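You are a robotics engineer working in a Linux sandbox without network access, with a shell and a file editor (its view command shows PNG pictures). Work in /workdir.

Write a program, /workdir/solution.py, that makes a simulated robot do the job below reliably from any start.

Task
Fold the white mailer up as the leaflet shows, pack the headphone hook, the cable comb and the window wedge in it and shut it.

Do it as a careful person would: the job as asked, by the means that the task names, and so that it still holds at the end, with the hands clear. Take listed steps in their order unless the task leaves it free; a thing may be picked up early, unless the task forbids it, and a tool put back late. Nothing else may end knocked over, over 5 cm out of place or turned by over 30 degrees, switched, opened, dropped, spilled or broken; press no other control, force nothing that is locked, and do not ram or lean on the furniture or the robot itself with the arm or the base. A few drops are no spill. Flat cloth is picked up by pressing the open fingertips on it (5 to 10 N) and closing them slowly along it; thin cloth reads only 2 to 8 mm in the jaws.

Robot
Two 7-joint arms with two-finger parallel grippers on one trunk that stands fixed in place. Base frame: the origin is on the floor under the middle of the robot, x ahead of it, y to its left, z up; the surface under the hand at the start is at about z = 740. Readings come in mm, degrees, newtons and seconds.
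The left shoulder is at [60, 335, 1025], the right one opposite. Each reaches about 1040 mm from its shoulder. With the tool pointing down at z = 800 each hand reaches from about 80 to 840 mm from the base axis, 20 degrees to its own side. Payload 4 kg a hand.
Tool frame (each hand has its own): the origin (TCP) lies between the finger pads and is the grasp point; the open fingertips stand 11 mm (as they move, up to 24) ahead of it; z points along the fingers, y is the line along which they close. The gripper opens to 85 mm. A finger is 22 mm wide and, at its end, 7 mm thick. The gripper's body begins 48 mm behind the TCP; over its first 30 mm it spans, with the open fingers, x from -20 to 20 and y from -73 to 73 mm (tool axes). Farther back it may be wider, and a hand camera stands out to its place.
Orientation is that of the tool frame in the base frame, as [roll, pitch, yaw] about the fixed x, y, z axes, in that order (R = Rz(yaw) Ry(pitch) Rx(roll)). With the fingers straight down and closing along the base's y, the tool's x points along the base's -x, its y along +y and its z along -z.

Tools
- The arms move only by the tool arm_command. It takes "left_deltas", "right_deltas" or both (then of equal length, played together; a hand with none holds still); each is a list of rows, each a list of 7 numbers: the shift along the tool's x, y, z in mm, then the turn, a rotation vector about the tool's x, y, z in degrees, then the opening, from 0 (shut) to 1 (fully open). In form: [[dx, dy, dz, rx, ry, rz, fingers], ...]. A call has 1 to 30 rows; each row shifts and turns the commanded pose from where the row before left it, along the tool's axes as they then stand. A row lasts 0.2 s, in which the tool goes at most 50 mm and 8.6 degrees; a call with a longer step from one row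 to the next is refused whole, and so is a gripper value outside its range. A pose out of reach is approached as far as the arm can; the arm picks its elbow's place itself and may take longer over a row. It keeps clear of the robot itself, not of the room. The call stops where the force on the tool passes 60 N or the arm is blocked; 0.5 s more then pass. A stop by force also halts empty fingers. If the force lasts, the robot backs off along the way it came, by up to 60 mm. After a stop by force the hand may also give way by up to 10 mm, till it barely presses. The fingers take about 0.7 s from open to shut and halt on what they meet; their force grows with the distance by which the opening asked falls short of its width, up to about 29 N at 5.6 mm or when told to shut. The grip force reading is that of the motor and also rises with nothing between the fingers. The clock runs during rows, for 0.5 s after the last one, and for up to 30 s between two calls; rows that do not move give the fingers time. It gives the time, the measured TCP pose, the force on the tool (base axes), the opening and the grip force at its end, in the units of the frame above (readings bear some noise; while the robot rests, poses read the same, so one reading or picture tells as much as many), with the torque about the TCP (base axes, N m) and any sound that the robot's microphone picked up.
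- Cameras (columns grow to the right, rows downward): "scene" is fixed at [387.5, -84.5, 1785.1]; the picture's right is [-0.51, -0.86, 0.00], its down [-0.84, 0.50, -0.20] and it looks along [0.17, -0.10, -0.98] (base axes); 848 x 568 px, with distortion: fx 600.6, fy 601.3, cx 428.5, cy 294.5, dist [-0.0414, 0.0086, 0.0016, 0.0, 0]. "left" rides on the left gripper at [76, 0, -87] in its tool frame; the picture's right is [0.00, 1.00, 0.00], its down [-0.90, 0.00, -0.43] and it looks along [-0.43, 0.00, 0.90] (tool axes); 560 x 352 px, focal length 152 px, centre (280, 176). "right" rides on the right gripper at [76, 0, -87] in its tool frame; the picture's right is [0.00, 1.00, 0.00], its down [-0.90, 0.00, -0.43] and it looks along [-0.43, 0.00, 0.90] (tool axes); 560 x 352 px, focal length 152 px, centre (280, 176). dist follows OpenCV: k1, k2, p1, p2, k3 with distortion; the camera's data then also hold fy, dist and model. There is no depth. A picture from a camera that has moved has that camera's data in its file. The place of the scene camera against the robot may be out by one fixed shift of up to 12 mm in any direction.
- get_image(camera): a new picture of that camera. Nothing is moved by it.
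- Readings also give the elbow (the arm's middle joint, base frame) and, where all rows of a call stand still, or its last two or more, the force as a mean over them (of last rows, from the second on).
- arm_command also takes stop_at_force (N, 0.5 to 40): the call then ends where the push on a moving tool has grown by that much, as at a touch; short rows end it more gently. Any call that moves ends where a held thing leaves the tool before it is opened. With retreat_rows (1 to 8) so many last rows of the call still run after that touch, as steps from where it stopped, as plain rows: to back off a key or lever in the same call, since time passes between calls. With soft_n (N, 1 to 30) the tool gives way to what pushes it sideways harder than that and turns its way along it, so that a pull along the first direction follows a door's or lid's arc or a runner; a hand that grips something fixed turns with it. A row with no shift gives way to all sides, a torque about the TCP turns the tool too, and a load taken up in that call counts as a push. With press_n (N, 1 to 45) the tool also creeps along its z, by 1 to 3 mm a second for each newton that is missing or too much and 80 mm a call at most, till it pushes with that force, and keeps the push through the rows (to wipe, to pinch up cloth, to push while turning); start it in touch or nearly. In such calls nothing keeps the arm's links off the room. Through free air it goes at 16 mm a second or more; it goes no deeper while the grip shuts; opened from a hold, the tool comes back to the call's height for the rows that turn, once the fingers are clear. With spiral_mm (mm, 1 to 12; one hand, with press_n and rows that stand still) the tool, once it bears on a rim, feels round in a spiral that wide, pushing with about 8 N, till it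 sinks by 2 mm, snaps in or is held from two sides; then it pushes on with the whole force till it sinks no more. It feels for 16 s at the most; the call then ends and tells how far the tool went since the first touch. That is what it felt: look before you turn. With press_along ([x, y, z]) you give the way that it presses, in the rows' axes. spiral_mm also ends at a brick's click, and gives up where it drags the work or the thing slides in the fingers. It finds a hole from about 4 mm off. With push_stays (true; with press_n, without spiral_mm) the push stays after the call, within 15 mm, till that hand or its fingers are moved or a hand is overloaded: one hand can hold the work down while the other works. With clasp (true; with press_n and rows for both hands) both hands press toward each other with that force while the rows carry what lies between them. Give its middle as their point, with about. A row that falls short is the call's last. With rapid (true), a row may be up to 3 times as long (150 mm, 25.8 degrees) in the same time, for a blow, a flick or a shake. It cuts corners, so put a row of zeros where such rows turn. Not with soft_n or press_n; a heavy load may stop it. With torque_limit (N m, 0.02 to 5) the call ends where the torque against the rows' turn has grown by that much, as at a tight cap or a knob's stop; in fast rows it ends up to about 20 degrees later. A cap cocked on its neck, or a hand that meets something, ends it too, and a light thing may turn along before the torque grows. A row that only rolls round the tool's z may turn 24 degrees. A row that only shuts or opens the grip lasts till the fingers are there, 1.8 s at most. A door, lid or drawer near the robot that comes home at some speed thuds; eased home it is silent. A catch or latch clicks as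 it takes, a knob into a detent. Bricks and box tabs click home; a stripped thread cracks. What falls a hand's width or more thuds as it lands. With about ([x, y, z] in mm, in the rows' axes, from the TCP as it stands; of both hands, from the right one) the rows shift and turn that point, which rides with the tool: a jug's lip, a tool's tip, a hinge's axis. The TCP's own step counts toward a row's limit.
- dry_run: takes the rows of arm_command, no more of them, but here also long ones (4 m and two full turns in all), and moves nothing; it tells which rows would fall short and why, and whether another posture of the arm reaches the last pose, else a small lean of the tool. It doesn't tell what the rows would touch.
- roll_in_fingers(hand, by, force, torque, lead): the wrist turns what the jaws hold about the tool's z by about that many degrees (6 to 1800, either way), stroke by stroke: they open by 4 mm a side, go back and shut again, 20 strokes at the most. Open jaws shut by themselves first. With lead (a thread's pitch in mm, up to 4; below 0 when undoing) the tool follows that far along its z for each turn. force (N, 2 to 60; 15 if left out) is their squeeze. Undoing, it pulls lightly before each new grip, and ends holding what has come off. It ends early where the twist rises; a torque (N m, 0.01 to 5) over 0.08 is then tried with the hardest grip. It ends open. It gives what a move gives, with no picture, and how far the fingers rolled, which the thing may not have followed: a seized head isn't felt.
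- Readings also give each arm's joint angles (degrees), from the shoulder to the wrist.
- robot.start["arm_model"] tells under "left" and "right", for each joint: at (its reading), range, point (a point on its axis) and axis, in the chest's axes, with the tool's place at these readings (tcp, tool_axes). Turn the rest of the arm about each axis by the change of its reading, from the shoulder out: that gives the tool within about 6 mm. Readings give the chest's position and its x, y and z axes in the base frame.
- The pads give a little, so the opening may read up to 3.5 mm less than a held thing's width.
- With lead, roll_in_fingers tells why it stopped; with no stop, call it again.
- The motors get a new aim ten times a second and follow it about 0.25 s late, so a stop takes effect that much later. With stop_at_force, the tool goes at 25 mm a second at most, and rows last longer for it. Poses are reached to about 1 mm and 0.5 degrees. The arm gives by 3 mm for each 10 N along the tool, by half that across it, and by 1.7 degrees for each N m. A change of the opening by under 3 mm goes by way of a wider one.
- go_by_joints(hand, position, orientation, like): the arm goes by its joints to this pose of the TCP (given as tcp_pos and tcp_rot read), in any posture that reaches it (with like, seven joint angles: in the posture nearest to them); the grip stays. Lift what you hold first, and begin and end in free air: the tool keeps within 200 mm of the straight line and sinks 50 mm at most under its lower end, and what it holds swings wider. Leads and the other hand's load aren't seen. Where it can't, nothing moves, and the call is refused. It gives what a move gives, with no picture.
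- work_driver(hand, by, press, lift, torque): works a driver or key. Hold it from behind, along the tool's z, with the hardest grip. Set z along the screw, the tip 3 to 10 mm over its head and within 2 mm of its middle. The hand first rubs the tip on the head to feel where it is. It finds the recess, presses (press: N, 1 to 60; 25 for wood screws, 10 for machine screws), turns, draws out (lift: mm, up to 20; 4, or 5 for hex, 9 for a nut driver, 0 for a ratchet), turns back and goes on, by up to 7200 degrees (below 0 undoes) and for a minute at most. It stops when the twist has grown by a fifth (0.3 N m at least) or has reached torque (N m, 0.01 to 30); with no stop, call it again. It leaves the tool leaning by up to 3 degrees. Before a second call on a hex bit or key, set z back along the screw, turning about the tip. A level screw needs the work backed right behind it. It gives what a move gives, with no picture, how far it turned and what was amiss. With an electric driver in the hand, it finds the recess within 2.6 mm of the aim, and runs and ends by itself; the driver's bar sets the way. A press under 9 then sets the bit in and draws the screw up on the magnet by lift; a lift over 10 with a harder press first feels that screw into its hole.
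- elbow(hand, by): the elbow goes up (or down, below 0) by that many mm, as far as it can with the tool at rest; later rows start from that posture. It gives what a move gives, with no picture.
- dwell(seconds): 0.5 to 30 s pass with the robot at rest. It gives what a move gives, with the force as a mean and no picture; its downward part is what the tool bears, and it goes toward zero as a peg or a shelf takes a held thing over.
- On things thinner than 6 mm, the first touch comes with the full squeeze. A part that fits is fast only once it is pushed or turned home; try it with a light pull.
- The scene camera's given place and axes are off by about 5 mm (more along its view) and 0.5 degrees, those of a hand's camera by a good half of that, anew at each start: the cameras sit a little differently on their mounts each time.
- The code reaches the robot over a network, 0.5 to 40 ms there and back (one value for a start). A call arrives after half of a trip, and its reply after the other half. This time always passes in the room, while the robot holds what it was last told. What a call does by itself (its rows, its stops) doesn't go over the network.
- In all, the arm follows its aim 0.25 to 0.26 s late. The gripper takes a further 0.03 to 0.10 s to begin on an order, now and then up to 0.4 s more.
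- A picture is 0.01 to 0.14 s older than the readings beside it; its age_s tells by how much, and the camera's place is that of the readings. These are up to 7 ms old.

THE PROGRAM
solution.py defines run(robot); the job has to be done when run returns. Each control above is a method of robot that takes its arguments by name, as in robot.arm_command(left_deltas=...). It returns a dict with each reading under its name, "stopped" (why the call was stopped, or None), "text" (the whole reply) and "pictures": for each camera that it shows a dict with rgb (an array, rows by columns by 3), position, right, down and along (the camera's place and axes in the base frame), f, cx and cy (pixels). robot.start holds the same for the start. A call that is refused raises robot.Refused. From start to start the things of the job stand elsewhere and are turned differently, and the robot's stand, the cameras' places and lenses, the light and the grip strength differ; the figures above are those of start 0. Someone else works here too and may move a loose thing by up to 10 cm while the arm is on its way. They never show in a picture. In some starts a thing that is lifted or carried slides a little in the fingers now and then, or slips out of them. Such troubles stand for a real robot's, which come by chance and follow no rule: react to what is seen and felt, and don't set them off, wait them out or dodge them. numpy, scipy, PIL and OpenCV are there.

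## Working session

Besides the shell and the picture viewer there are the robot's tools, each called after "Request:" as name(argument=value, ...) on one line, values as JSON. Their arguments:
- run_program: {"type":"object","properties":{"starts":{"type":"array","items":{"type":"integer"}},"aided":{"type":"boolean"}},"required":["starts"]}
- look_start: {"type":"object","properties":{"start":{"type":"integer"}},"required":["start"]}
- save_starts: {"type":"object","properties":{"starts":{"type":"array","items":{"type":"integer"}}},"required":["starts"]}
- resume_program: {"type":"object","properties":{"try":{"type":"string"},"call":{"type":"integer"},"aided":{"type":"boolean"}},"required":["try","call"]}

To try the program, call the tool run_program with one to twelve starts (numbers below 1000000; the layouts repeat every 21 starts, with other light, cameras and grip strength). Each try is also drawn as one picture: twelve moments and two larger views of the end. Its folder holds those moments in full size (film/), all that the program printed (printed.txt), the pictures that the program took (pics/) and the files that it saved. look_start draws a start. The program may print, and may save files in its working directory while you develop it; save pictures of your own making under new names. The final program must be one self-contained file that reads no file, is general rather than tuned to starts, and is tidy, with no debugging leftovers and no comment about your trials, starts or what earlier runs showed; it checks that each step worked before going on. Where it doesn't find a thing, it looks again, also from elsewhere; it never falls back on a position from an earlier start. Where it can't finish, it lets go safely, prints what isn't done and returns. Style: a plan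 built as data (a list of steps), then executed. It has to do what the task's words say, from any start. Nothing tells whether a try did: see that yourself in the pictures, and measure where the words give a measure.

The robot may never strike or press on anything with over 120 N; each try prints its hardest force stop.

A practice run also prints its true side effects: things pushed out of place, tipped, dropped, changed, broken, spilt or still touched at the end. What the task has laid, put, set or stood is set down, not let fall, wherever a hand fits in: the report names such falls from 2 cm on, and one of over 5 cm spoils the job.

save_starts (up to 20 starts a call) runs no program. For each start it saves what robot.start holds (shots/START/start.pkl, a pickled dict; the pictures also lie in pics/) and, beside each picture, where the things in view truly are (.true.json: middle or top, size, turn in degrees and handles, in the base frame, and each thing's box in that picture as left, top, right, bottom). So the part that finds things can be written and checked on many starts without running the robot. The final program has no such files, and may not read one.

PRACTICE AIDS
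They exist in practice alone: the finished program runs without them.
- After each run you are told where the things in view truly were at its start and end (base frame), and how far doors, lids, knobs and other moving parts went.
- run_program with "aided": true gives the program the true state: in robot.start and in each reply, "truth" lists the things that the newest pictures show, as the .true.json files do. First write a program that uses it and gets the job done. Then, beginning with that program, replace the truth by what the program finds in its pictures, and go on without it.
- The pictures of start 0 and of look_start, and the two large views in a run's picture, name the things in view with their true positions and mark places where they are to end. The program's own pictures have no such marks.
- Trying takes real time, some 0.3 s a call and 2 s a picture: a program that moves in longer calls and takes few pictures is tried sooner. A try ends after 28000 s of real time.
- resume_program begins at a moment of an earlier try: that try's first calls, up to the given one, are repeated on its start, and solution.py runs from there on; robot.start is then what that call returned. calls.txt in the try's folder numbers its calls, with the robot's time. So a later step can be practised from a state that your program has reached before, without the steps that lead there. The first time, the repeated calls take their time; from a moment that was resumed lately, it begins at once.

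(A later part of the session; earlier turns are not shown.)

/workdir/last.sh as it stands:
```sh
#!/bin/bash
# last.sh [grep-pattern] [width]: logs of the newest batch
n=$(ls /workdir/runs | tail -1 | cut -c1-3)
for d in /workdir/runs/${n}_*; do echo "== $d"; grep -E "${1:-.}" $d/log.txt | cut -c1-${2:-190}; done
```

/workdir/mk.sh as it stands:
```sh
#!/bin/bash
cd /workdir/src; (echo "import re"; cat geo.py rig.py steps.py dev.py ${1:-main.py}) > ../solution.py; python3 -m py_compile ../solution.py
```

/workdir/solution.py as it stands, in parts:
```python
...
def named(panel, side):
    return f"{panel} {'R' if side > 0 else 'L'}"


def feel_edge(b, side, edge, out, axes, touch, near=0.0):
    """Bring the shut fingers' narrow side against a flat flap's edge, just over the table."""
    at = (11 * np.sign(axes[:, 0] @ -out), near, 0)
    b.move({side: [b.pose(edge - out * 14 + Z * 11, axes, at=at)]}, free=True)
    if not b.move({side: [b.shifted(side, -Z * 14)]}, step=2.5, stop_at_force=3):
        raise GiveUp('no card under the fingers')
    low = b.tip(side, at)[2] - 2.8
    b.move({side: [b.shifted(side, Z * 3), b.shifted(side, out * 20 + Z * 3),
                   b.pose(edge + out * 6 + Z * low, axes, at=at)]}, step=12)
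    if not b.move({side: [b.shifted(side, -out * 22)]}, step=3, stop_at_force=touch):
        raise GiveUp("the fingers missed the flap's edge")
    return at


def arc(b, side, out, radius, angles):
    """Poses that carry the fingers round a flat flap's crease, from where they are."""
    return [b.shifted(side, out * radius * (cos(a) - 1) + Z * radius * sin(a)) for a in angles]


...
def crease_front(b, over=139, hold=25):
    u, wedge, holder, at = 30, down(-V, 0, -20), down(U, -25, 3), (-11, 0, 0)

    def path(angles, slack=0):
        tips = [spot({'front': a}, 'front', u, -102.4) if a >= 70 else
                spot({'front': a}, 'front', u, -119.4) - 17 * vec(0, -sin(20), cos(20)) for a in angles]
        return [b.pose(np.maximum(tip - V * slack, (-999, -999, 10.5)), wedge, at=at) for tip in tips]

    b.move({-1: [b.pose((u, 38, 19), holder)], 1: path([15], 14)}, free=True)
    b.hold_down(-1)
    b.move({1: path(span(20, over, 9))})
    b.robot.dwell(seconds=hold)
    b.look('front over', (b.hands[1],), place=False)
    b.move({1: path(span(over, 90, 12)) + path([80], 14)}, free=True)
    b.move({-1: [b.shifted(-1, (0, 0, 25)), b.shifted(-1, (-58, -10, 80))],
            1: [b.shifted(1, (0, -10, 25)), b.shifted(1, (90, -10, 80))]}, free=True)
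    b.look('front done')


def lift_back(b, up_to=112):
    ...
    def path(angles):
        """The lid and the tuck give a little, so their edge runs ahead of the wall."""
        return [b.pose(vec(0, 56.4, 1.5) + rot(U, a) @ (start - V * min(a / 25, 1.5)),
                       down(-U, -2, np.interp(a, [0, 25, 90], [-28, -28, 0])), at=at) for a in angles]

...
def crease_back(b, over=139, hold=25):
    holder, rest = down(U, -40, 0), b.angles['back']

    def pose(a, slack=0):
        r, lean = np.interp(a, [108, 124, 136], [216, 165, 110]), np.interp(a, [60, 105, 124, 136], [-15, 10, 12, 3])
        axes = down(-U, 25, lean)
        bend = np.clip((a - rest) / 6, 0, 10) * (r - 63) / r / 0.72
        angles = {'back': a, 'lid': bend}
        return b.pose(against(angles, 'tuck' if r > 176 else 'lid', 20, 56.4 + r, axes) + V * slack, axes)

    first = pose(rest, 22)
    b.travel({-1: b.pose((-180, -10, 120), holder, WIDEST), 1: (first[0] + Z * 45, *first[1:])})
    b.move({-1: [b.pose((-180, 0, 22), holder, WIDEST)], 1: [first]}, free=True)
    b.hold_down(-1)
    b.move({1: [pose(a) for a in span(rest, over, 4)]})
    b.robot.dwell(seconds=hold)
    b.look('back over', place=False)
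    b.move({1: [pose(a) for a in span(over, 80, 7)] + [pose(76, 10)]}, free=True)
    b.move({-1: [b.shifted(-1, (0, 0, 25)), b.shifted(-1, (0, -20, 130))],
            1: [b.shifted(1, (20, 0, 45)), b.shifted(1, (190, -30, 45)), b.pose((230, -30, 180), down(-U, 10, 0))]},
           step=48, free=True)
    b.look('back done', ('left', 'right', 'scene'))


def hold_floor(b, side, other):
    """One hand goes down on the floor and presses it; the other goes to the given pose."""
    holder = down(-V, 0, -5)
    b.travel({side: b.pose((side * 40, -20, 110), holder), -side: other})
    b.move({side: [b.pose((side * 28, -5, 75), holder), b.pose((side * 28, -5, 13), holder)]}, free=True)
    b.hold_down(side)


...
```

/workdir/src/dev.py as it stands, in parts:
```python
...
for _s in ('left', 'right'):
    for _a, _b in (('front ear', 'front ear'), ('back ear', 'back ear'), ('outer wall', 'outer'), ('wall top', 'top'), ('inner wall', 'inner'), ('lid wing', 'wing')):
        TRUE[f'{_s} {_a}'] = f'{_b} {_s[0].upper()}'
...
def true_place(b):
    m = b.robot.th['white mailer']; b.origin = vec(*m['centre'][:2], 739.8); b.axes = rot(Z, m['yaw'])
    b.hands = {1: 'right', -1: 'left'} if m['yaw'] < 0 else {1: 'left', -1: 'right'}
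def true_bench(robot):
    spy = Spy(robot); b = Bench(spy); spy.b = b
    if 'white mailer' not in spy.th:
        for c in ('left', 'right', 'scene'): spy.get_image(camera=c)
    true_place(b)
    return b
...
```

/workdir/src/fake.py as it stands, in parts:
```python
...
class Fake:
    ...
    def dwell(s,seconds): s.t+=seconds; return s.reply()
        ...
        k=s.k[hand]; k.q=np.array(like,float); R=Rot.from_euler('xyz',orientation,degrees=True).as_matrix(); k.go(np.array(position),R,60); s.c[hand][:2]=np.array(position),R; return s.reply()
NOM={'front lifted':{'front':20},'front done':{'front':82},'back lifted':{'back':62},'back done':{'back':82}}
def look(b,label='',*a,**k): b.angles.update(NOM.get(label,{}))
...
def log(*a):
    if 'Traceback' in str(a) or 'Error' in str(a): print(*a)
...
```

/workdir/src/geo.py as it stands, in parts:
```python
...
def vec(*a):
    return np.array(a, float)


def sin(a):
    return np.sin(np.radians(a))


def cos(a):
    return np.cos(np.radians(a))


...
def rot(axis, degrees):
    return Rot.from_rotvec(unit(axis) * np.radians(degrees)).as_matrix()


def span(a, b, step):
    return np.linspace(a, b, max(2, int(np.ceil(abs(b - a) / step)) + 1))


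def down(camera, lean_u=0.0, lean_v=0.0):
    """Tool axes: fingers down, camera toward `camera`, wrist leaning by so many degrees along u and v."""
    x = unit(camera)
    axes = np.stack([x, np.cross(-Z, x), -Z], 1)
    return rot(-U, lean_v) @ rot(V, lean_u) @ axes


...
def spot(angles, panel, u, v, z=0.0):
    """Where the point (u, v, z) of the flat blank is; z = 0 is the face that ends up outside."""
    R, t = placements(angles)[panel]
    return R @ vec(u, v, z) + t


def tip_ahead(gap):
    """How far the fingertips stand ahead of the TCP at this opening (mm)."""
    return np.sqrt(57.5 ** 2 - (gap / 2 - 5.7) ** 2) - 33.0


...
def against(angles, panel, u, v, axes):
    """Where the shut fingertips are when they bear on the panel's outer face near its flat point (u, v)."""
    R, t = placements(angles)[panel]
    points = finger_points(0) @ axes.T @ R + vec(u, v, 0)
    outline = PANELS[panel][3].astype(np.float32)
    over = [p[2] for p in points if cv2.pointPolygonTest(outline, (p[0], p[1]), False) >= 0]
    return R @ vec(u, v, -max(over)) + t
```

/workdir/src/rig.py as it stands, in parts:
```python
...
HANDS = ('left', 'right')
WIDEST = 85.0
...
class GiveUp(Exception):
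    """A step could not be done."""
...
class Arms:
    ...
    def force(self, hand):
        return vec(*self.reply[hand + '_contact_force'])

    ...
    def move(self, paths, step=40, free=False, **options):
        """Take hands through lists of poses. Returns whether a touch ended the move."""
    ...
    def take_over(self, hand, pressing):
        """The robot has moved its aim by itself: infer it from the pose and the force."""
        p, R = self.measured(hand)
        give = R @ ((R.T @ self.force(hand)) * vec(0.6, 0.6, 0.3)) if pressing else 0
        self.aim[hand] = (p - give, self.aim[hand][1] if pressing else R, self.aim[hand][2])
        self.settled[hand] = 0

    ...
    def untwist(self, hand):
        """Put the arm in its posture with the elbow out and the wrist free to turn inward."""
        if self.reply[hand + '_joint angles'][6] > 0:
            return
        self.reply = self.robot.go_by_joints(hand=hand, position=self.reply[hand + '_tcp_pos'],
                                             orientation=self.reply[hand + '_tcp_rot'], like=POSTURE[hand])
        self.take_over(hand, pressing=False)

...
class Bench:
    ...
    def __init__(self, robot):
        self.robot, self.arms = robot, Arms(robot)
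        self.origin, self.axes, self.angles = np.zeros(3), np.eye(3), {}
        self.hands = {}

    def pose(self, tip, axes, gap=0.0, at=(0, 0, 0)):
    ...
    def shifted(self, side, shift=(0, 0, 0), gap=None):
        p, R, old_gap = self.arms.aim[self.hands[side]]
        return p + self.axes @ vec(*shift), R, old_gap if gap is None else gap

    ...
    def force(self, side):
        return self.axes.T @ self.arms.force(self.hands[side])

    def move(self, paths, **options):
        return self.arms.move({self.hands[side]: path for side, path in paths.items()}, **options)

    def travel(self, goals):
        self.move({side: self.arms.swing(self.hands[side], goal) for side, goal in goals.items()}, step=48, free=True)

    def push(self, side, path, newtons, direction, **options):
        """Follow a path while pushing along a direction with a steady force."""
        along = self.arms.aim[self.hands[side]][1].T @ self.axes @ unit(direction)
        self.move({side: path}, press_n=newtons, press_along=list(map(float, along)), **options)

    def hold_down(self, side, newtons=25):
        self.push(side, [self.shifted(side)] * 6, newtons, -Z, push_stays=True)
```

```bash
cd /workdir/src
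python3 - <<'E'
s=open('rig.py').read()
s=s.replace('''        self.hands = {}
''','''        self.hands = {1: 'right', -1: 'left'}
''')
open('rig.py','w').write(s)
s=open('dev.py').read()
s=s.replace("    b.hands = {1: 'right', -1: 'left'} if m['yaw'] < 0 else {1: 'left', -1: 'right'}\n","")
open('dev.py','w').write(s)
E
cat > steps.py <<'E'


# ---------------------------------------------------------------- folding
def named(panel, side):
    return f"{panel} {'R' if side > 0 else 'L'}"


def nearer_side(b, u, v):
    """The hand whose shoulder is nearer to this point of the mailer."""
    return 1 if (b.origin + b.axes @ vec(u, v, 0))[1] < 0 else -1


def drag(b, middle, heading, pivot, radius):
    """Both hands press lightly on the card and take it one stroke toward a place and a heading of its u axis."""
    turn = np.clip((heading - np.degrees(np.arctan2(b.axes[1, 0], b.axes[0, 0])) + 180) % 360 - 180, -56, 56)
    start, goal = b.origin + b.axes @ pivot, vec(*middle[:2], b.origin[2])
    spoke = b.axes @ U if radius > 120 else rot(Z, -turn / 2) @ -V

    def pose(side, share, height):
        R = down(vec(-cos(30), side * sin(30), 0), 0, -side * 15)
        tip = start + share * (goal - start) + rot(Z, share * turn) @ spoke * side * radius + Z * height
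        return tip - R @ Z * tip_ahead(0), R, 0.0

    b.travel({side: pose(side, 0, 110) for side in b.hands})
    b.move({side: [pose(side, 0, 12)] for side in b.hands}, free=True)
    for side in b.hands:
        b.move({side: [b.shifted(side, -Z * 14)]}, step=3, stop_at_force=3)
    depth = {side: b.tip(side)[2] - 2.5 for side in b.hands}
    b.move({side: [pose(side, share, depth[side]) for share in np.linspace(0, 1, 9)] for side in b.hands}, step=12)
    b.move({side: [pose(side, 1, 25), pose(side, 1, 110)] for side in b.hands}, free=True)
    b.origin, b.axes = goal - rot(Z, turn) @ b.axes @ pivot, rot(Z, turn) @ b.axes
    b.look('dragged')


def turn_blank(b):
    pivot = vec(0, 45, 0)
    middle = b.origin + b.axes @ pivot - vec(45, 0, 0)
    while b.axes[1, 0] > -cos(33):
        drag(b, middle, -90, pivot, 95)


def square_up(b):
    middle = vec(max(b.origin[0], 535), np.clip(b.origin[1], -15, 15), 0)
    if np.linalg.norm((middle - b.origin)[:2]) > 15 or b.axes[1, 0] > -cos(5):
        drag(b, middle, -90, np.zeros(3), 190)


def feel_edge(b, side, edge, out, axes, touch):
    """Bring the shut fingers' narrow side against a flat flap's edge, just over the table."""
    at = (11 * np.sign(axes[:, 0] @ -out), 0, 0)
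    b.move({side: [b.pose(edge - out * 14 + Z * 11, axes, at=at)]}, free=True)
    if not b.move({side: [b.shifted(side, -Z * 14)]}, step=2.5, stop_at_force=3):
        raise GiveUp('no card under the fingers')
    low = b.tip(side, at)[2] - 2.8
    b.move({side: [b.shifted(side, Z * 3), b.shifted(side, out * 20 + Z * 3),
                   b.pose(edge + out * 6 + Z * low, axes, at=at)]}, step=12)
    if not b.move({side: [b.shifted(side, -out * 22)]}, step=3, stop_at_force=touch):
        raise GiveUp("the fingers missed the flap's edge")
    return at


def arc(b, side, out, radius, angles):
    """Poses that carry the fingers round a flat flap's crease, from where they are."""
    return [b.shifted(side, out * radius * (cos(a) - 1) + Z * radius * sin(a)) for a in angles]


def lift_front(b):
    s = b.pusher = -nearer_side(b, 0, -120)
    u, lifter, holder = s * 28, down(-V, 0, 2), down(s * U, -s * 28, 3)
    b.travel({-s: b.pose((-s * 60, 20, 110), holder), s: b.pose((s * 70, -115, 110), lifter)})
    b.move({-s: [b.pose((u, 0, 50), holder), b.pose((u, 0, 19), holder)],
            s: [b.pose((u, -116, 40), lifter)]}, free=True)
    b.hold_down(-s)
    feel_edge(b, s, vec(u, -119.4, 0), -V, lifter, 7)
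    b.push(s, [b.shifted(s)] * 3, 13, V)
    b.move({s: arc(b, s, -V, 63, span(5, 50, 5))})
    b.move({s: [b.shifted(s, (0, -22, -2)), b.shifted(s, (0, -48, -14))]}, free=True)
    b.move({-s: [b.shifted(-s, (0, 0, 24)), b.pose((u, 40, 22), holder)]}, free=True)
    b.look('front lifted')


def crease_front(b, over=139, hold=25):
    s = b.pusher
    u, wedge, holder, at = s * 28, down(-V, 0, -20), down(s * U, -s * 28, 3), (-11, 0, 0)

    def path(angles, slack=0):
        tips = [spot({'front': a}, 'front', u, -102.4) if a >= 70 else
                spot({'front': a}, 'front', u, -119.4) - 17 * vec(0, -sin(20), cos(20)) for a in angles]
        return [b.pose(np.maximum(tip - V * slack, (-999, -999, 10.5)), wedge, at=at) for tip in tips]

    b.move({-s: [b.pose((u, 40, 19), holder)], s: path([15], 14)}, free=True)
    b.hold_down(-s)
    b.move({s: path(span(20, over, 9))})
    b.robot.dwell(seconds=hold)
    b.look('front over', (b.hands[s],), place=False)
    b.move({s: path(span(over, 90, 12)) + path([80], 14)}, free=True)
    b.move({-s: [b.shifted(-s, (0, 0, 25)), b.shifted(-s, (-s * 58, -10, 80))],
            s: [b.shifted(s, (0, -10, 25)), b.shifted(s, (s * 90, -10, 80))]}, free=True)
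    b.look('front done')


def lift_back(b, up_to=112):
    s = b.pusher = nearer_side(b, 0, 246)
    lifter, holder = down(-s * U, -s * 2, -28), down(-V, -s * 10, -28)
    b.travel({-s: b.pose((-s * 60, 0, 100), holder), s: b.pose((s * 130, 60, 120), lifter)})
    b.move({-s: [b.pose((-s * 20, 5, 60), holder), b.pose((-s * 20, 5, 20), holder)],
            s: [b.pose((s * 80, 246, 45), lifter)]}, step=48, free=True)
    b.hold_down(-s, 28)
    at = feel_edge(b, s, vec(s * 77.5, 246, 0), s * U, lifter, 3.5)
    b.push(s, [b.shifted(s)] * 2, 5, -s * U)
    start = b.axes.T @ (b.arms.aim[b.hands[s]][0] - b.pose((0, 56.4, 1.5), lifter, at=at)[0])

    def path(angles):
        """The lid and the tuck give a little, so their edge runs ahead of the wall."""
        return [b.pose(vec(0, 56.4, 1.5) + rot(U, a) @ (start - V * min(a / 25, 1.5)),
                       down(-s * U, -s * 2, np.interp(a, [0, 25, 90], [-28, -28, 0])), at=at) for a in angles]

    b.move({s: path(span(3, 30, 3))})
    b.look('back 30', place=False)
    b.move({s: path(span(35, up_to + 8, 5))})
    b.look('back up', place=False)
    b.move({s: path(span(up_to, 76, 9))})
    b.move({s: [b.shifted(s, (s * 25, 0, 0)), b.shifted(s, (s * 60, 0, 45))]}, free=True)
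    b.move({-s: [b.shifted(-s, (0, 0, 25)), b.shifted(-s, (-s * 10, -25, 90))]}, free=True)
    b.look('back lifted')


def crease_back(b, over=139, hold=25):
    s = b.pusher
    holder, rest = down(s * U, -s * 40, 0), b.angles['back']

    def pose(a, slack=0):
        r, lean = np.interp(a, [108, 124, 136], [216, 165, 110]), np.interp(a, [60, 105, 124, 136], [-15, 10, 12, 3])
        axes = down(-s * U, s * 25, lean)
        bend = np.clip((a - rest) / 6, 0, 10) * (r - 63) / r / 0.72
        angles = {'back': a, 'lid': bend}
        return b.pose(against(angles, 'tuck' if r > 176 else 'lid', s * 20, 56.4 + r, axes) + V * slack, axes)

    first = pose(rest, 22)
    b.travel({-s: b.pose((-s * 180, -10, 120), holder, WIDEST), s: (first[0] + Z * 45, *first[1:])})
    b.move({-s: [b.pose((-s * 180, 0, 22), holder, WIDEST)], s: [first]}, free=True)
    b.hold_down(-s)
    b.move({s: [pose(a) for a in span(rest, over, 4)]})
    b.robot.dwell(seconds=hold)
    b.look('back over', place=False)
    b.move({s: [pose(a) for a in span(over, 80, 7)] + [pose(76, 10)]}, free=True)
    b.move({-s: [b.shifted(-s, (0, 0, 25)), b.shifted(-s, (0, -20, 130))],
            s: [b.shifted(s, (s * 20, 0, 45)), b.shifted(s, (s * 190, -30, 45)),
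                b.pose((s * 230, -30, 180), down(-s * U, s * 10, 0))]}, step=48, free=True)
    b.look('back done', ('left', 'right', 'scene'))


def hold_floor(b, side, other):
    """One hand goes down on the floor and presses it; the other goes to the given pose."""
    holder = down(-V, 0, -5)
    b.travel({side: b.pose((side * 40, -20, 110), holder), -side: other})
    b.move({side: [b.pose((side * 32, -5, 75), holder), b.pose((side * 32, -5, 13), holder)]}, free=True)
    b.hold_down(side)


def let_go(b, side):
    b.move({side: [b.shifted(side, (0, 0, 30)), b.shifted(side, (side * 8, -8, 100))]}, free=True)


EAR_SWEEPS = {'back ear': (56.4 + 20, [0, 60, 110, 150], [45, 45, 35, 30], [0, -3, -12, -20]),
              'front ear': (-56.4 - 22, [0, 60, 110, 150], [32, 32, 32, 28], [-15, -15, -10, 0])}


def ear_pose(b, side, ear, angle, shift=(0, 0, 0)):
    v, stations, lean_u, lean_v = EAR_SWEEPS[ear]
    camera = -V - side * U * np.interp(angle, [0, 90], [0.3, 0])
    axes = down(camera, side * np.interp(angle, stations, lean_u), np.interp(angle, stations, lean_v))
    name = named(ear, side)
    tip = against({**b.angles, name: angle}, name, side * (90 + np.interp(angle, [0, 60], [42, 38])), v, axes)
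    return b.pose(tip + vec(*shift), axes)


def fold_ears(b, side, over=160):
    hold_floor(b, -side, ear_pose(b, side, 'back ear', 0, (side * 45, -40, 130)))
    for ear, back in (('back ear', 1), ('front ear', -1)):
        first = min(0, b.angles.get(named(ear, side), 0))
        path = [ear_pose(b, side, ear, first, (side * 40, back * 16, 45)),
                ear_pose(b, side, ear, first, (side * 30, back * 16, 5)),
                ear_pose(b, side, ear, first, (0, back * 14, 0))]
        b.move({side: path}, free=True)
        b.move({side: [ear_pose(b, side, ear, a) for a in span(first, over, 12)]})
        b.robot.dwell(seconds=2)
        b.look(ear + ' over', place=False)
        b.move({side: [ear_pose(b, side, ear, a) for a in span(over, 80, 20)] + [ear_pose(b, side, ear, 80, (side * 45, 0, 35))]}, free=True)
        b.look(ear + ' done')
    b.move({side: [b.shifted(side, (side * 20, 0, 70))]}, free=True)
E
cat > main.py <<'E'


def run(robot):
    b = true_bench(robot)
    try:
        hold = 25 if abs(b.origin[0] - 506) < 2 else 10
        for h in HANDS: b.arms.untwist(h)
        turn_blank(b)
        lift_front(b)
        crease_front(b, hold=hold)
        lift_back(b)
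        crease_back(b, hold=hold)
        square_up(b)
        fold_ears(b, 1)
        let_go(b, -1)
        fold_ears(b, -1)
        b.look('end', ('left', 'right', 'scene'))
    except Exception:
        log(traceback.format_exc()[-700:])
E
../mk.sh; export OMP_NUM_THREADS=1 OPENBLAS_NUM_THREADS=1; python3 fake.py
```

```text
0 t=142 
1 t=141 
2 t=168 
3 t=140 
4 t=140  [fold_ears: joint=6(l7@463)]
5 t=142 
6 t=142  [fold_ears: joint=1(l7@463)]
7 t=140  [fold_ears: joint=0(l7@463)]
8 t=162  [fold_ears: joint=0(l7@463)]
9 t=169  [lift_front: hands=19(@353)] [crease_front: hands=18(@370)] [fold_ears: joint=1(l7@463) hands=21(@463)]
10 t=140 
11 t=142 
12 t=142 
13 t=142 
14 t=131 
15 t=140  [fold_ears: joint=4(l7@463)]
16 t=133  [fold_ears: joint=6(l7@463)]
17 t=140 
18 t=140  [fold_ears: joint=4(l7@463)]
19 t=140  [fold_ears: joint=4(l7@463)]
20 t=142 
```

Request:
run_program(starts=[9,14], aided=true)

```text
start 9: the program ran to its end; ended at 83 s after 43 calls; force stops 1, the hardest at 79 N; side effects: od mailer flap is still touched; picture: runs/019_start9/film.png
truly, at the start (base frame, mm): white mailer middle [506.0, 53.0, 741.0], turned -90.0 degrees; headphone hook middle [598.0, -248.0, 748.0], turned 156.0 degrees; white mailer inside top [510.0, 53.0, 743.0], turned -90.0 degrees; cable comb middle [725.0, 258.0, 748.0], turned -5.0 degrees; window wedge middle [635.0, -130.0, 748.0], turned 28.0 degrees; white mailer left front ear middle [419.0, 168.0, 741.0], turned to -0.0 degrees (shut 90.0, open 0.0); white mailer right inner wall middle [507.0, -141.0, 741.0], turned to 0.0 degrees (shut 90.0, open 0.0); white mailer left outer wall middle [505.0, 178.0, 741.0], turned to -0.0 degrees (shut 90.0, open 0.0); white mailer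 front wall middle [418.0, 53.0, 741.0], turned to 0.0 degrees (shut 90.0, open 0.0); white mailer left wall top middle [505.0, 213.0, 741.0], turned to 0.0 degrees (shut 90.0, open 0.0); white mailer right wall top middle [507.0, -107.0, 741.0], turned to 0.0 degrees (shut 90.0, open 0.0); white mailer left inner wall middle [505.0, 247.0, 741.0], turned to 0.0 degrees (shut 90.0, open 0.0); white mailer right outer wall middle [507.0, -72.0, 741.0], turned to -0.0 degrees (shut 90.0, open 0.0); white mailer left back ear middle [592.0, 169.0, 741.0], turned to 0.0 degrees (shut 90.0, open 0.0); white mailer right front ear middle [420.0, -62.0, 741.0], turned to -0.0 degrees (shut 90.0, open 0.0); white mailer back wall middle [594.0, 54.0, 741.0], turned to -0.0 degrees (shut 90.0, open 0.0)
truly, at the end (base frame, mm): white mailer middle [541.0, 48.0, 742.0], turned -92.0 degrees; headphone hook middle [598.0, -248.0, 748.0], turned 156.0 degrees; white mailer inside top [545.0, 48.0, 743.0], turned -92.0 degrees; cable comb middle [725.0, 258.0, 748.0], turned -5.0 degrees; window wedge middle [635.0, -130.0, 748.0], turned 28.0 degrees; white mailer tuck flap middle [798.0, 38.0, 741.0], turned to -0.1 degrees (shut 90.0, open 0.0); white mailer right inner wall middle [534.0, -146.0, 742.0], turned to -0.0 degrees (shut 90.0, open 0.0); white mailer right wall top middle [535.0, -112.0, 742.0], turned to 0.0 degrees (shut 90.0, open 0.0); white mailer right outer wall middle [536.0, -77.0, 742.0], turned to 0.0 degrees (shut 90.0, open 0.0); white mailer lid middle [716.0, 41.0, 742.0], turned to 0.0 degrees (shut 90.0, open 0.0); white mailer right front ear middle [450.0, -64.0, 742.0], turned to 0.0 degrees (shut 90.0, open 0.0); white mailer left lid wing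 middle [720.0, 146.0, 742.0], turned to 1.3 degrees (shut 90.0, open 0.0); leaflet middle [946.0, 44.0, 873.0], turned -99.0 degrees; white mailer right back ear middle [623.0, -71.0, 742.0], turned to 0.0 degrees (shut 90.0, open 0.0); white mailer right lid wing middle [712.0, -64.0, 742.0], turned to 0.4 degrees (shut 90.0, open 0.0); white mailer back wall middle [629.0, 44.0, 742.0], turned to -0.0 degrees (shut 90.0, open 0.0)
truly, parts that move: white mailer left front ear turns from 90 (shut) to 0 (open) degrees: -0 at the start, -0 to -0 on the way, 0 at the end; white mailer right inner wall turns from 90 (shut) to 0 (open) degrees: 0 at the start, 0 to 0 on the way, -0 at the end; white mailer left outer wall turns from 90 (shut) to 0 (open) degrees: -0 at the start, -0 to -0 on the way, 0 at the end; white mailer front wall turns from 90 (shut) to 0 (open) degrees: 0 at the start, 0 to 0.1 on the way, 0.1 at the end; white mailer left wall top turns from 90 (shut) to 0 (open) degrees: 0 at the start, 0 to 0 on the way, -0 at the end; white mailer right wall top turns from 90 (shut) to 0 (open) degrees: 0 at the start, 0 to 0 on the way, 0 at the end; white mailer left inner wall turns from 90 (shut) to 0 (open) degrees: 0 at the start, 0 to 0 on the way, -0 at the end; white mailer right outer wall turns from 90 (shut) to 0 (open) degrees: -0 at the start, -0 to 0.3 on the way, 0 at the end

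start 14: the program ran to its end; ended at 65 s after 42 calls; force stops 0; side effects: od mailer flap is still touched; picture: runs/019_start14/film.png
truly, at the start (base frame, mm): white mailer middle [574.0, -22.0, 741.0], turned -93.0 degrees; headphone hook middle [887.0, -226.0, 748.0], turned 110.0 degrees; white mailer inside top [578.0, -23.0, 743.0], turned -93.0 degrees; cable comb middle [852.0, 176.0, 748.0], turned -141.0 degrees; window wedge middle [709.0, -256.0, 748.0], turned -105.0 degrees; white mailer right inner wall middle [564.0, -216.0, 741.0], turned to 0.0 degrees (shut 90.0, open 0.0); white mailer right wall top middle [566.0, -182.0, 741.0], turned to 0.0 degrees (shut 90.0, open 0.0); white mailer left inner wall middle [585.0, 171.0, 741.0], turned to 0.0 degrees (shut 90.0, open 0.0); white mailer left wall top middle [583.0, 137.0, 741.0], turned to 0.0 degrees (shut 90.0, open 0.0); white mailer left front ear middle [494.0, 97.0, 741.0], turned to -0.0 degrees (shut 90.0, open 0.0); white mailer left outer wall middle [581.0, 102.0, 741.0], turned to -0.0 degrees (shut 90.0, open 0.0); white mailer right outer wall middle [567.0, -147.0, 741.0], turned to -0.0 degrees (shut 90.0, open 0.0); white mailer right front ear middle [481.0, -132.0, 741.0], turned to -0.0 degrees (shut 90.0, open 0.0); white mailer right back ear middle [655.0, -142.0, 741.0], turned to 0.0 degrees (shut 90.0, open 0.0); white mailer left back ear middle [667.0, 88.0, 741.0], turned to 0.0 degrees (shut 90.0, open 0.0); white mailer front wall middle [487.0, -18.0, 741.0], turned to -0.0 degrees (shut 90.0, open 0.0)
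truly, at the end (base frame, mm): white mailer middle [592.0, -21.0, 742.0], turned -92.0 degrees; headphone hook middle [887.0, -226.0, 748.0], turned 110.0 degrees; white mailer inside top [596.0, -21.0, 743.0], turned -92.0 degrees; cable comb middle [852.0, 176.0, 748.0], turned -141.0 degrees; window wedge middle [709.0, -256.0, 748.0], turned -105.0 degrees; white mailer tuck flap middle [849.0, -31.0, 741.0], turned to -0.1 degrees (shut 90.0, open 0.0); white mailer lid middle [767.0, -28.0, 742.0], turned to 0.0 degrees (shut 90.0, open 0.0); white mailer right lid wing middle [763.0, -133.0, 742.0], turned to 0.0 degrees (shut 90.0, open 0.0); white mailer left inner wall middle [599.0, 173.0, 742.0], turned to -0.0 degrees (shut 90.0, open 0.0); white mailer left front ear middle [534.0, 96.0, 771.0], turned to -0.9 degrees (shut 90.0, open 0.0); white mailer left wall top middle [598.0, 139.0, 742.0], turned to -0.0 degrees (shut 90.0, open 0.0); white mailer left outer wall middle [597.0, 104.0, 742.0], turned to 0.1 degrees (shut 90.0, open 0.0); white mailer left lid wing middle [771.0, 78.0, 742.0], turned to 0.0 degrees (shut 90.0, open 0.0); white mailer left back ear middle [683.0, 91.0, 742.0], turned to 0.0 degrees (shut 90.0, open 0.0); white mailer back wall middle [680.0, -24.0, 742.0], turned to -0.0 degrees (shut 90.0, open 0.0); white mailer right back ear middle [674.0, -139.0, 742.0], turned to 0.0 degrees (shut 90.0, open 0.0)
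truly, parts that move: white mailer right inner wall turns from 90 (shut) to 0 (open) degrees: 0 at the start, 0 to 0 on the way, -0 at the end; white mailer right wall top turns from 90 (shut) to 0 (open) degrees: 0 at the start, 0 to 0 on the way, -0 at the end; white mailer left inner wall turns from 90 (shut) to 0 (open) degrees: 0 at the start, 0 to 0 on the way, -0 at the end; white mailer left wall top turns from 90 (shut) to 0 (open) degrees: 0 at the start, 0 to 0 on the way, -0 at the end; white mailer left front ear turns from 90 (shut) to 0 (open) degrees: -0 at the start, -0.9 to 0.1 on the way, -0.9 at the end; white mailer left outer wall turns from 90 (shut) to 0 (open) degrees: -0 at the start, -0 to 0.1 on the way, 0.1 at the end; white mailer right outer wall turns from 90 (shut) to 0 (open) degrees: -0 at the start, -0 to 0.2 on the way, 0 at the end; white mailer right front ear turns from 90 (shut) to 0 (open) degrees: -0 at the start, -0.9 to -0 on the way, -0.9 at the end
```

```bash
cd /workdir; ./last.sh 'LOOK|Give|Error|reach|feel_edge.*stopped|t=.*dwell' 170 | sed 's/unseen.*//'
```

```text
== /workdir/runs/019_start14
5 feel_edge t=9 |- [ -28.2 -116.2 3.4] e[-0.7 0. 5.6] F[ 0.6 -0.5 0.9] g0 stopped in row 6 (
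7 feel_edge t=12 |- [ -28.4 -127.6 -0.8] e[ -0.3 -13.1 -1.4] F[0.2 0.1 0.2] g0 stopped in row 7 (
13 LOOK front lifted F=21 | [582.0, -22.0, 741.0] -93.0 0  
18 LOOK front over F=135 | [584.0, -20.0, 741.0] -93.0 0  
22 LOOK front done F=80 | [583.0, -21.0, 741.0] -93.0 0  
27 feel_edge t=47 |+ [ 73.4 246.9 4.9] e[-0.8 0.2 6.5] F[ 0.7 0.3 -0.2] g0 stopped in row 6 (
29 feel_edge t=50 |+ [ 92.1 246.4 2.2] e[19.8 0.4 0.1] F[-1.5 -0.2 1.9] g0 stopped in row 3 (
33 LOOK back 30 F=80 | [584.0, -21.0, 741.0] -93.0 0  
36 LOOK back up F=80 | [584.0, -22.0, 741.0] -93.0 0  
41 LOOK back lifted F=80 | [584.0, -21.0, 741.0] -93.0 0  
42 crease_back t=65 |+ [ 28.5 286.4 6.7] e[ 7.9 -8.1 23.5] F[ 1.2 -5.9 13.6] g0 |- [-178.9 -8.8 123. ] e[1.2 1.3 2.9] F[-0.3 -0.2 -0.2] g85 right hand out of reach, appro
    raise GiveUp('a pose is out of reach')
<run_path>.GiveUp: a pose is out of reach
== /workdir/runs/019_start9
5 feel_edge t=9 |+ [ 27.1 -114.7 3.2] e[-0.9 1.6 6.1] F[-0.5 0.3 0.7] g0 stopped in row 6 (
7 feel_edge t=12 |+ [ 28.9 -127.9 0.5] e[ 0.8 -13.4 0.1] F[-0.4 0.6 -0.5] g0 stopped in row 7 (
13 LOOK front lifted  | [512.0, 53.0, 741.0] -90.0 0  
18 LOOK front over  | [514.0, 52.0, 741.0] -90.0 0  
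22 LOOK front done  | [513.0, 52.0, 742.0] -90.0 0  
27 feel_edge t=61 |- [-75.5 246.9 5. ] e[-1.3 1.1 7.8] F[ 0.4 -1. 0.2] g0 stopped in row 5 (
29 feel_edge t=64 |- [-89. 245.8 2.4] e[-16.5 0. 0.2] F[-0.5 0.6 -0.1] g0 stopped in row 5 (
33 LOOK back 30  | [515.0, 53.0, 741.0] -91.0 0  
36 LOOK back up  | [515.0, 53.0, 741.0] -91.0 0  
41 LOOK back lifted  | [515.0, 53.0, 741.0] -91.0 0  
    raise GiveUp('the hand met something: ' + str(stopped))
<run_path>.GiveUp: the hand met something: stopped in row 3 (left hand): the force on the tool passed its limit at 79 N (the readings are from after the stop); the comman
```

```bash
cd /workdir; sed -n '2,12p;22,33p' runs/019_start9/log.txt | cut -c1-150;  sed -n '2,12p;21,31p' runs/019_start14/log.txt | cut -c1-150
```

```text
2 lift_front t=4 |+ [ 29.3 -115.2 37.9] e[ 1.4 0.9 -2.1] F[ 0.6 -0. -0.6] g0 |- [29.3 0.8 21.2] e[1.3 0.8 2.1] F[ 0.5 0.5 -0.1] g0
3 lift_front t=6 |- [29. 1. 7.4] e[ 0.4 0.6 -12.4] F[-5.1 -5.1 25.8] g0
4 feel_edge t=7 |+ [ 28.2 -116.2 10.4] e[ 0.3 0.2 -1. ] F[-0.4 -0.1 0.1] g0
5 feel_edge t=9 |+ [ 27.1 -114.7 3.2] e[-0.9 1.6 6.1] F[-0.5 0.3 0.7] g0 stopped in row 6 (
6 feel_edge t=10 |+ [ 28.6 -137. 0.4] e[ 0.5 -0.7 -0. ] F[-0.2 0.3 0.4] g0
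7 feel_edge t=12 |+ [ 28.9 -127.9 0.5] e[ 0.8 -13.4 0.1] F[-0.4 0.6 -0.5] g0 stopped in row 7 (
8 lift_front t=13 |+ [ 27.7 -124.7 0.3] e[-1.2 3.3 -0.2] F[ 1.1 -9.7 1. ] g0
9 lift_front t=15 |+ [ 27.6 -93.9 50.7] e[0.7 2.2 2.6] F[-0.6 0.5 -0.7] g0
10 lift_front t=16 |+ [ 28. -144. 36.1] e[1.1 0.1 2. ] F[ 0.1 -1.4 0.2] g0
11 lift_front t=18 |- [27.9 37.9 16.7] e[-0.1 -2.1 -5.4] F[-1.4 -0.1 -0.1] g0
13 LOOK front lifted  | [512.0, 53.0, 741.0] -90.0 0  unseen: T,tL,iL,wL,iR (41s)
24 lift_back t=57 |+ [21.1 4.6 21.4] e[ 1. -0.4 1.4] F[ 0.1 1.2 -0.2] g0 |- [-82.1 244.1 44.4] e[-2. -1.9 -0.6] F[-1. -0.7 -0.4] g0
25 lift_back t=58 |+ [20.5 4.4 7.7] e[ 0.3 -0.7 -12.8] F[ 6.9 -7.6 28.7] g0
26 feel_edge t=59 |- [-73.1 245.8 10.9] e[ 1.4 -0.1 -0.4] F[-0. -0.3 -0.4] g0
27 feel_edge t=61 |- [-75.5 246.9 5. ] e[-1.3 1.1 7.8] F[ 0.4 -1. 0.2] g0 stopped in row 5 (
28 feel_edge t=62 |- [-93.9 245.6 2.4] e[ 0.5 -0.2 0.2] F[ 0.2 -0.3 -0.7] g0
29 feel_edge t=64 |- [-89. 245.8 2.4] e[-16.5 0. 0.2] F[-0.5 0.6 -0.1] g0 stopped in row 5 (
30 lift_back t=65 |- [-86.6 246.4 2.3] e[ 2.4 0.5 -0.1] F[-1.7 0.6 1.6] g0
31 lift_back t=67 |- [-84. 218.9 96.6] e[ 1.4 -0.7 0.7] F[ 0.3 -0.2 -0.3] g0
33 LOOK back 30  | [515.0, 53.0, 741.0] -91.0 0  unseen: beL,tL,iL,iR,wR (141s)
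34 lift_back t=72 |- [-85.3 -38.6 166.7] e[-0. -1.1 1.8] F[-0. -0.4 -0.3] g0
36 LOOK back up  | [515.0, 53.0, 741.0] -91.0 0  unseen: T,tL,iL,wL,wR (153s)
37 lift_back t=74 |- [-85.5 102.1 184.9] e[-0. 0.2 0.6] F[ 0.2 -0.9 0.8] g0
2 lift_front t=5 |+ [-28.8 -0.2 20.1] e[-0.7 -0.2 1. ] F[ 0.9 0.3 -0.9] g0 |- [ -27.3 -116.5 40.9] e[ 0.8 -0.5 0.9] F[ 0.6 -0.2 -0.4] g0
3 lift_front t=6 |+ [-28.7 0.5 7.4] e[ -0.3 0.5 -12. ] F[ 6.3 -7. 25.2] g0
4 feel_edge t=7 |- [ -26.4 -115.6 12.9] e[1.5 0.8 1.5] F[0.2 0.6 0.2] g0
5 feel_edge t=9 |- [ -28.2 -116.2 3.4] e[-0.7 0. 5.6] F[ 0.6 -0.5 0.9] g0 stopped in row 6 (
6 feel_edge t=10 |- [ -28.5 -137.1 0.1] e[-0.4 -0.8 -0.5] F[ 1.1 0.3 -0.2] g0
7 feel_edge t=12 |- [ -28.4 -127.6 -0.8] e[ -0.3 -13.1 -1.4] F[0.2 0.1 0.2] g0 stopped in row 7 (
8 lift_front t=13 |- [ -27.9 -124.1 -1.3] e[ 0.5 3.6 -0.5] F[-1.8 -9.5 2.7] g0
9 lift_front t=16 |- [ -28.2 -100. 48.6] e[-1.3 -4.2 2.6] F[-1.6 -6.6 2.5] g0
10 lift_front t=16 |- [ -28.5 -142.4 33.3] e[-1.7 1.1 1.3] F[ 0.2 -0.6 -0.8] g0
11 lift_front t=17 |+ [-27.8 34.3 13.4] e[ 0.3 -5.7 -8.7] F[ 0.4 0.3 -0.5] g0
13 LOOK front lifted F=21 | [582.0, -22.0, 741.0] -93.0 0  unseen: T,iL,tR,iR,wR (40s)
23 lift_back t=41 |+ [130.1 59.9 119. ] e[ 0.1 -0.1 -1. ] F[ 0.4 0.2 -0.5] g0 |- [-59.4 -0.1 99.1] e[ 0.7 -0. -0.9] F[-0.5 0.4 0.6] g0
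24 lift_back t=43 |+ [ 78.9 246. 46.7] e[-1.1 -0. 1.7] F[ 0. -0.3 0.2] g0 |- [-19.4 5.3 20.3] e[0.7 0.4 0.3] F[-0.4 0.4 -0.8] g0
25 lift_back t=45 |- [-19.3 6. 7.6] e[ 0.5 0.7 -12.6] F[-5.4 -8.3 28.5] g0
26 feel_edge t=45 |+ [ 73.5 249.1 15.3] e[-1.1 3.2 3.9] F[-0.1 0.5 2. ] g0
27 feel_edge t=47 |+ [ 73.4 246.9 4.9] e[-0.8 0.2 6.5] F[ 0.7 0.3 -0.2] g0 stopped in row 6 (
28 feel_edge t=49 |+ [ 94.4 245.8 2.1] e[ 0. -0.1 -0. ] F[ 1. -0.6 2.3] g0
29 feel_edge t=50 |+ [ 92.1 246.4 2.2] e[19.8 0.4 0.1] F[-1.5 -0.2 1.9] g0 stopped in row 3 (
30 lift_back t=51 |+ [ 90. 247.6 2.3] e[-2.3 1.2 0.1] F[2.4 0.5 3.4] g0
31 lift_back t=54 |+ [ 88.3 219.9 95.1] e[-0.4 -0.7 -0.6] F[ 0.2 -0.1 -0.1] g0
33 LOOK back 30 F=80 | [584.0, -21.0, 741.0] -93.0 0  unseen: iL,wL,beR,tR,iR (118s)
34 lift_back t=58 |+ [ 86.3 -36.5 167.9] e[-2.3 0.9 1.8] F[0.7 0.6 0.4] g0
```

```bash
cd /workdir/src; cat > m2.py <<'E'


def run(robot):
    b = true_bench(robot)
    try:
        b.arms.take_over('right', True); b.arms.take_over('left', True)
        p0 = b.arms.aim['right']
        P = lambda a: (p0[0] + b.axes @ (-V * 63 * (cos(a) - 1) + Z * 63 * sin(a)), p0[1], 0)
        for A in ([5], [10], [15], [20], [25, 30], [35, 40, 45]):
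            b.move({1: [P(a) for a in A]})
            r = b.robot.get_image(camera='right'); log('   a', A, 'F', b.robot.th['white mailer front wall']['now'], b.robot.th['white mailer']['centre'], 'holder', b.force(-1), b.tip(-1))
    except Exception:
        log(traceback.format_exc()[-700:])
E
../mk.sh m2.py
```

```text
(no output)
```

Request:
resume_program(try="runs/019_start9", call=8, aided=true)

```text
start 9: the program ran to its end; ended at 18 s after 12 calls; force stops 0; side effects: od mailer is still touched; picture: runs/020_start9/film.png
truly, at the start (base frame, mm): white mailer middle [506.0, 53.0, 741.0], turned -90.0 degrees; headphone hook middle [598.0, -248.0, 748.0], turned 156.0 degrees; white mailer inside top [510.0, 53.0, 743.0], turned -90.0 degrees; cable comb middle [725.0, 258.0, 748.0], turned -5.0 degrees; window wedge middle [635.0, -130.0, 748.0], turned 28.0 degrees; white mailer left front ear middle [419.0, 168.0, 741.0], turned to -0.0 degrees (shut 90.0, open 0.0); white mailer right inner wall middle [507.0, -141.0, 741.0], turned to 0.0 degrees (shut 90.0, open 0.0); white mailer left outer wall middle [505.0, 178.0, 741.0], turned to -0.0 degrees (shut 90.0, open 0.0); white mailer front wall middle [418.0, 53.0, 741.0], turned to 0.0 degrees (shut 90.0, open 0.0); white mailer left wall top middle [505.0, 213.0, 741.0], turned to 0.0 degrees (shut 90.0, open 0.0); white mailer right wall top middle [507.0, -107.0, 741.0], turned to 0.0 degrees (shut 90.0, open 0.0); white mailer left inner wall middle [505.0, 247.0, 741.0], turned to 0.0 degrees (shut 90.0, open 0.0); white mailer right outer wall middle [507.0, -72.0, 741.0], turned to -0.0 degrees (shut 90.0, open 0.0); white mailer left back ear middle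 [592.0, 169.0, 741.0], turned to 0.0 degrees (shut 90.0, open 0.0); white mailer right front ear middle [420.0, -62.0, 741.0], turned to -0.0 degrees (shut 90.0, open 0.0); white mailer back wall middle [594.0, 54.0, 741.0], turned to -0.0 degrees (shut 90.0, open 0.0)
truly, at the end (base frame, mm): white mailer middle [513.0, 53.0, 741.0], turned -90.0 degrees; headphone hook middle [598.0, -248.0, 748.0], turned 156.0 degrees; white mailer inside top [517.0, 53.0, 743.0], turned -90.0 degrees; cable comb middle [725.0, 258.0, 748.0], turned -5.0 degrees; window wedge middle [635.0, -130.0, 748.0], turned 28.0 degrees; white mailer front wall middle [425.0, 52.0, 743.0], turned to 3.4 degrees (shut 90.0, open 0.0); white mailer back wall middle [601.0, 53.0, 741.0], turned to 0.0 degrees (shut 90.0, open 0.0); white mailer right outer wall middle [514.0, -72.0, 742.0], turned to 0.3 degrees (shut 90.0, open 0.0); white mailer right front ear middle [427.0, -63.0, 743.0], turned to 0.0 degrees (shut 90.0, open 0.0); white mailer right back ear middle [600.0, -62.0, 742.0], turned to 0.0 degrees (shut 90.0, open 0.0); white mailer right wall top middle [514.0, -107.0, 742.0], turned to -0.0 degrees (shut 90.0, open 0.0); white mailer left outer wall middle [512.0, 178.0, 741.0], turned to 0.0 degrees (shut 90.0, open 0.0); white mailer left front ear middle [426.0, 167.0, 743.0], turned to 0.0 degrees (shut 90.0, open 0.0); white mailer left back ear middle [599.0, 168.0, 742.0], turned to 0.0 degrees (shut 90.0, open 0.0); white mailer lid middle [687.0, 53.0, 742.0], turned to 0.0 degrees (shut 90.0, open 0.0); white mailer right inner wall middle [514.0, -142.0, 742.0], turned to -0.0 degrees (shut 90.0, open 0.0)
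truly, parts that move: white mailer left front ear turns from 90 (shut) to 0 (open) degrees: -0 at the start, -0 to -0 on the way, 0 at the end; white mailer right inner wall turns from 90 (shut) to 0 (open) degrees: 0 at the start, 0 to 0 on the way, -0 at the end; white mailer left outer wall turns from 90 (shut) to 0 (open) degrees: -0 at the start, -0 to -0 on the way, 0 at the end; white mailer front wall turns from 90 (shut) to 0 (open) degrees: 0 at the start, 0 to 17.5 on the way, 3.4 at the end; white mailer left wall top turns from 90 (shut) to 0 (open) degrees: 0 at the start, 0 to 0 on the way, 0 at the end; white mailer right wall top turns from 90 (shut) to 0 (open) degrees: 0 at the start, 0 to 0 on the way, -0 at the end; white mailer left inner wall turns from 90 (shut) to 0 (open) degrees: 0 at the start, 0 to 0 on the way, 0 at the end; white mailer right outer wall turns from 90 (shut) to 0 (open) degrees: -0 at the start, -0 to 0.3 on the way, 0.3 at the end
```

```bash
cd /workdir; ./last.sh
```

```text
== /workdir/runs/020_start9
1 run t=14 |+ [ 28. -129.4 4.2] e[ 1.1 -5.2 -1.1] F[-0.1 -8.2 -0.3] g0
   a [5] F 3.3 [513.0, 53.0, 741.0] holder [-3.6 -0.2 25.5] [29.3  0.5  7.5]
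3 run t=14 |+ [ 28. -128.7 10.5] e[ 1.1 -5.2 -0.3] F[-0.8 -7. -1.4] g0
   a [10] F 9.1 [513.0, 53.0, 741.0] holder [-3.  -0.1 23.8] [29.3  0.5  7.5]
5 run t=15 |+ [ 28. -127.7 14.9] e[ 1. -5.4 -1.2] F[ 0.5 -7.6 -1.5] g0
   a [15] F 13.2 [513.0, 53.0, 741.0] holder [-2.3  0.2 25.2] [29.3  0.5  7.5]
7 run t=16 |+ [ 28.1 -126.2 19.8] e[ 1.1 -5.5 -1.6] F[ 0.7 -8.3 -1.4] g0
   a [20] F 17.5 [513.0, 53.0, 741.0] holder [-3.1 -0.3 24.8] [29.3  0.5  7.5]
9 run t=17 |+ [ 29.1 -115.2 32.9] e[2.2 0.5 1.6] F[ 0.7 -0.6 0.5] g0
   a [25, 30] F 3.4 [513.0, 53.0, 741.0] holder [-3.4 -0.2 24.9] [29.3  0.6  7.5]
11 run t=18 |+ [ 28.1 -105.3 46.4] e[1.2 0.4 2. ] F[-0.6 -0.4 -0.2] g0
   a [35, 40, 45] F 3.4 [513.0, 53.0, 741.0] holder [-2.6 -1.  24.9] [29.3  0.6  7.5]
```

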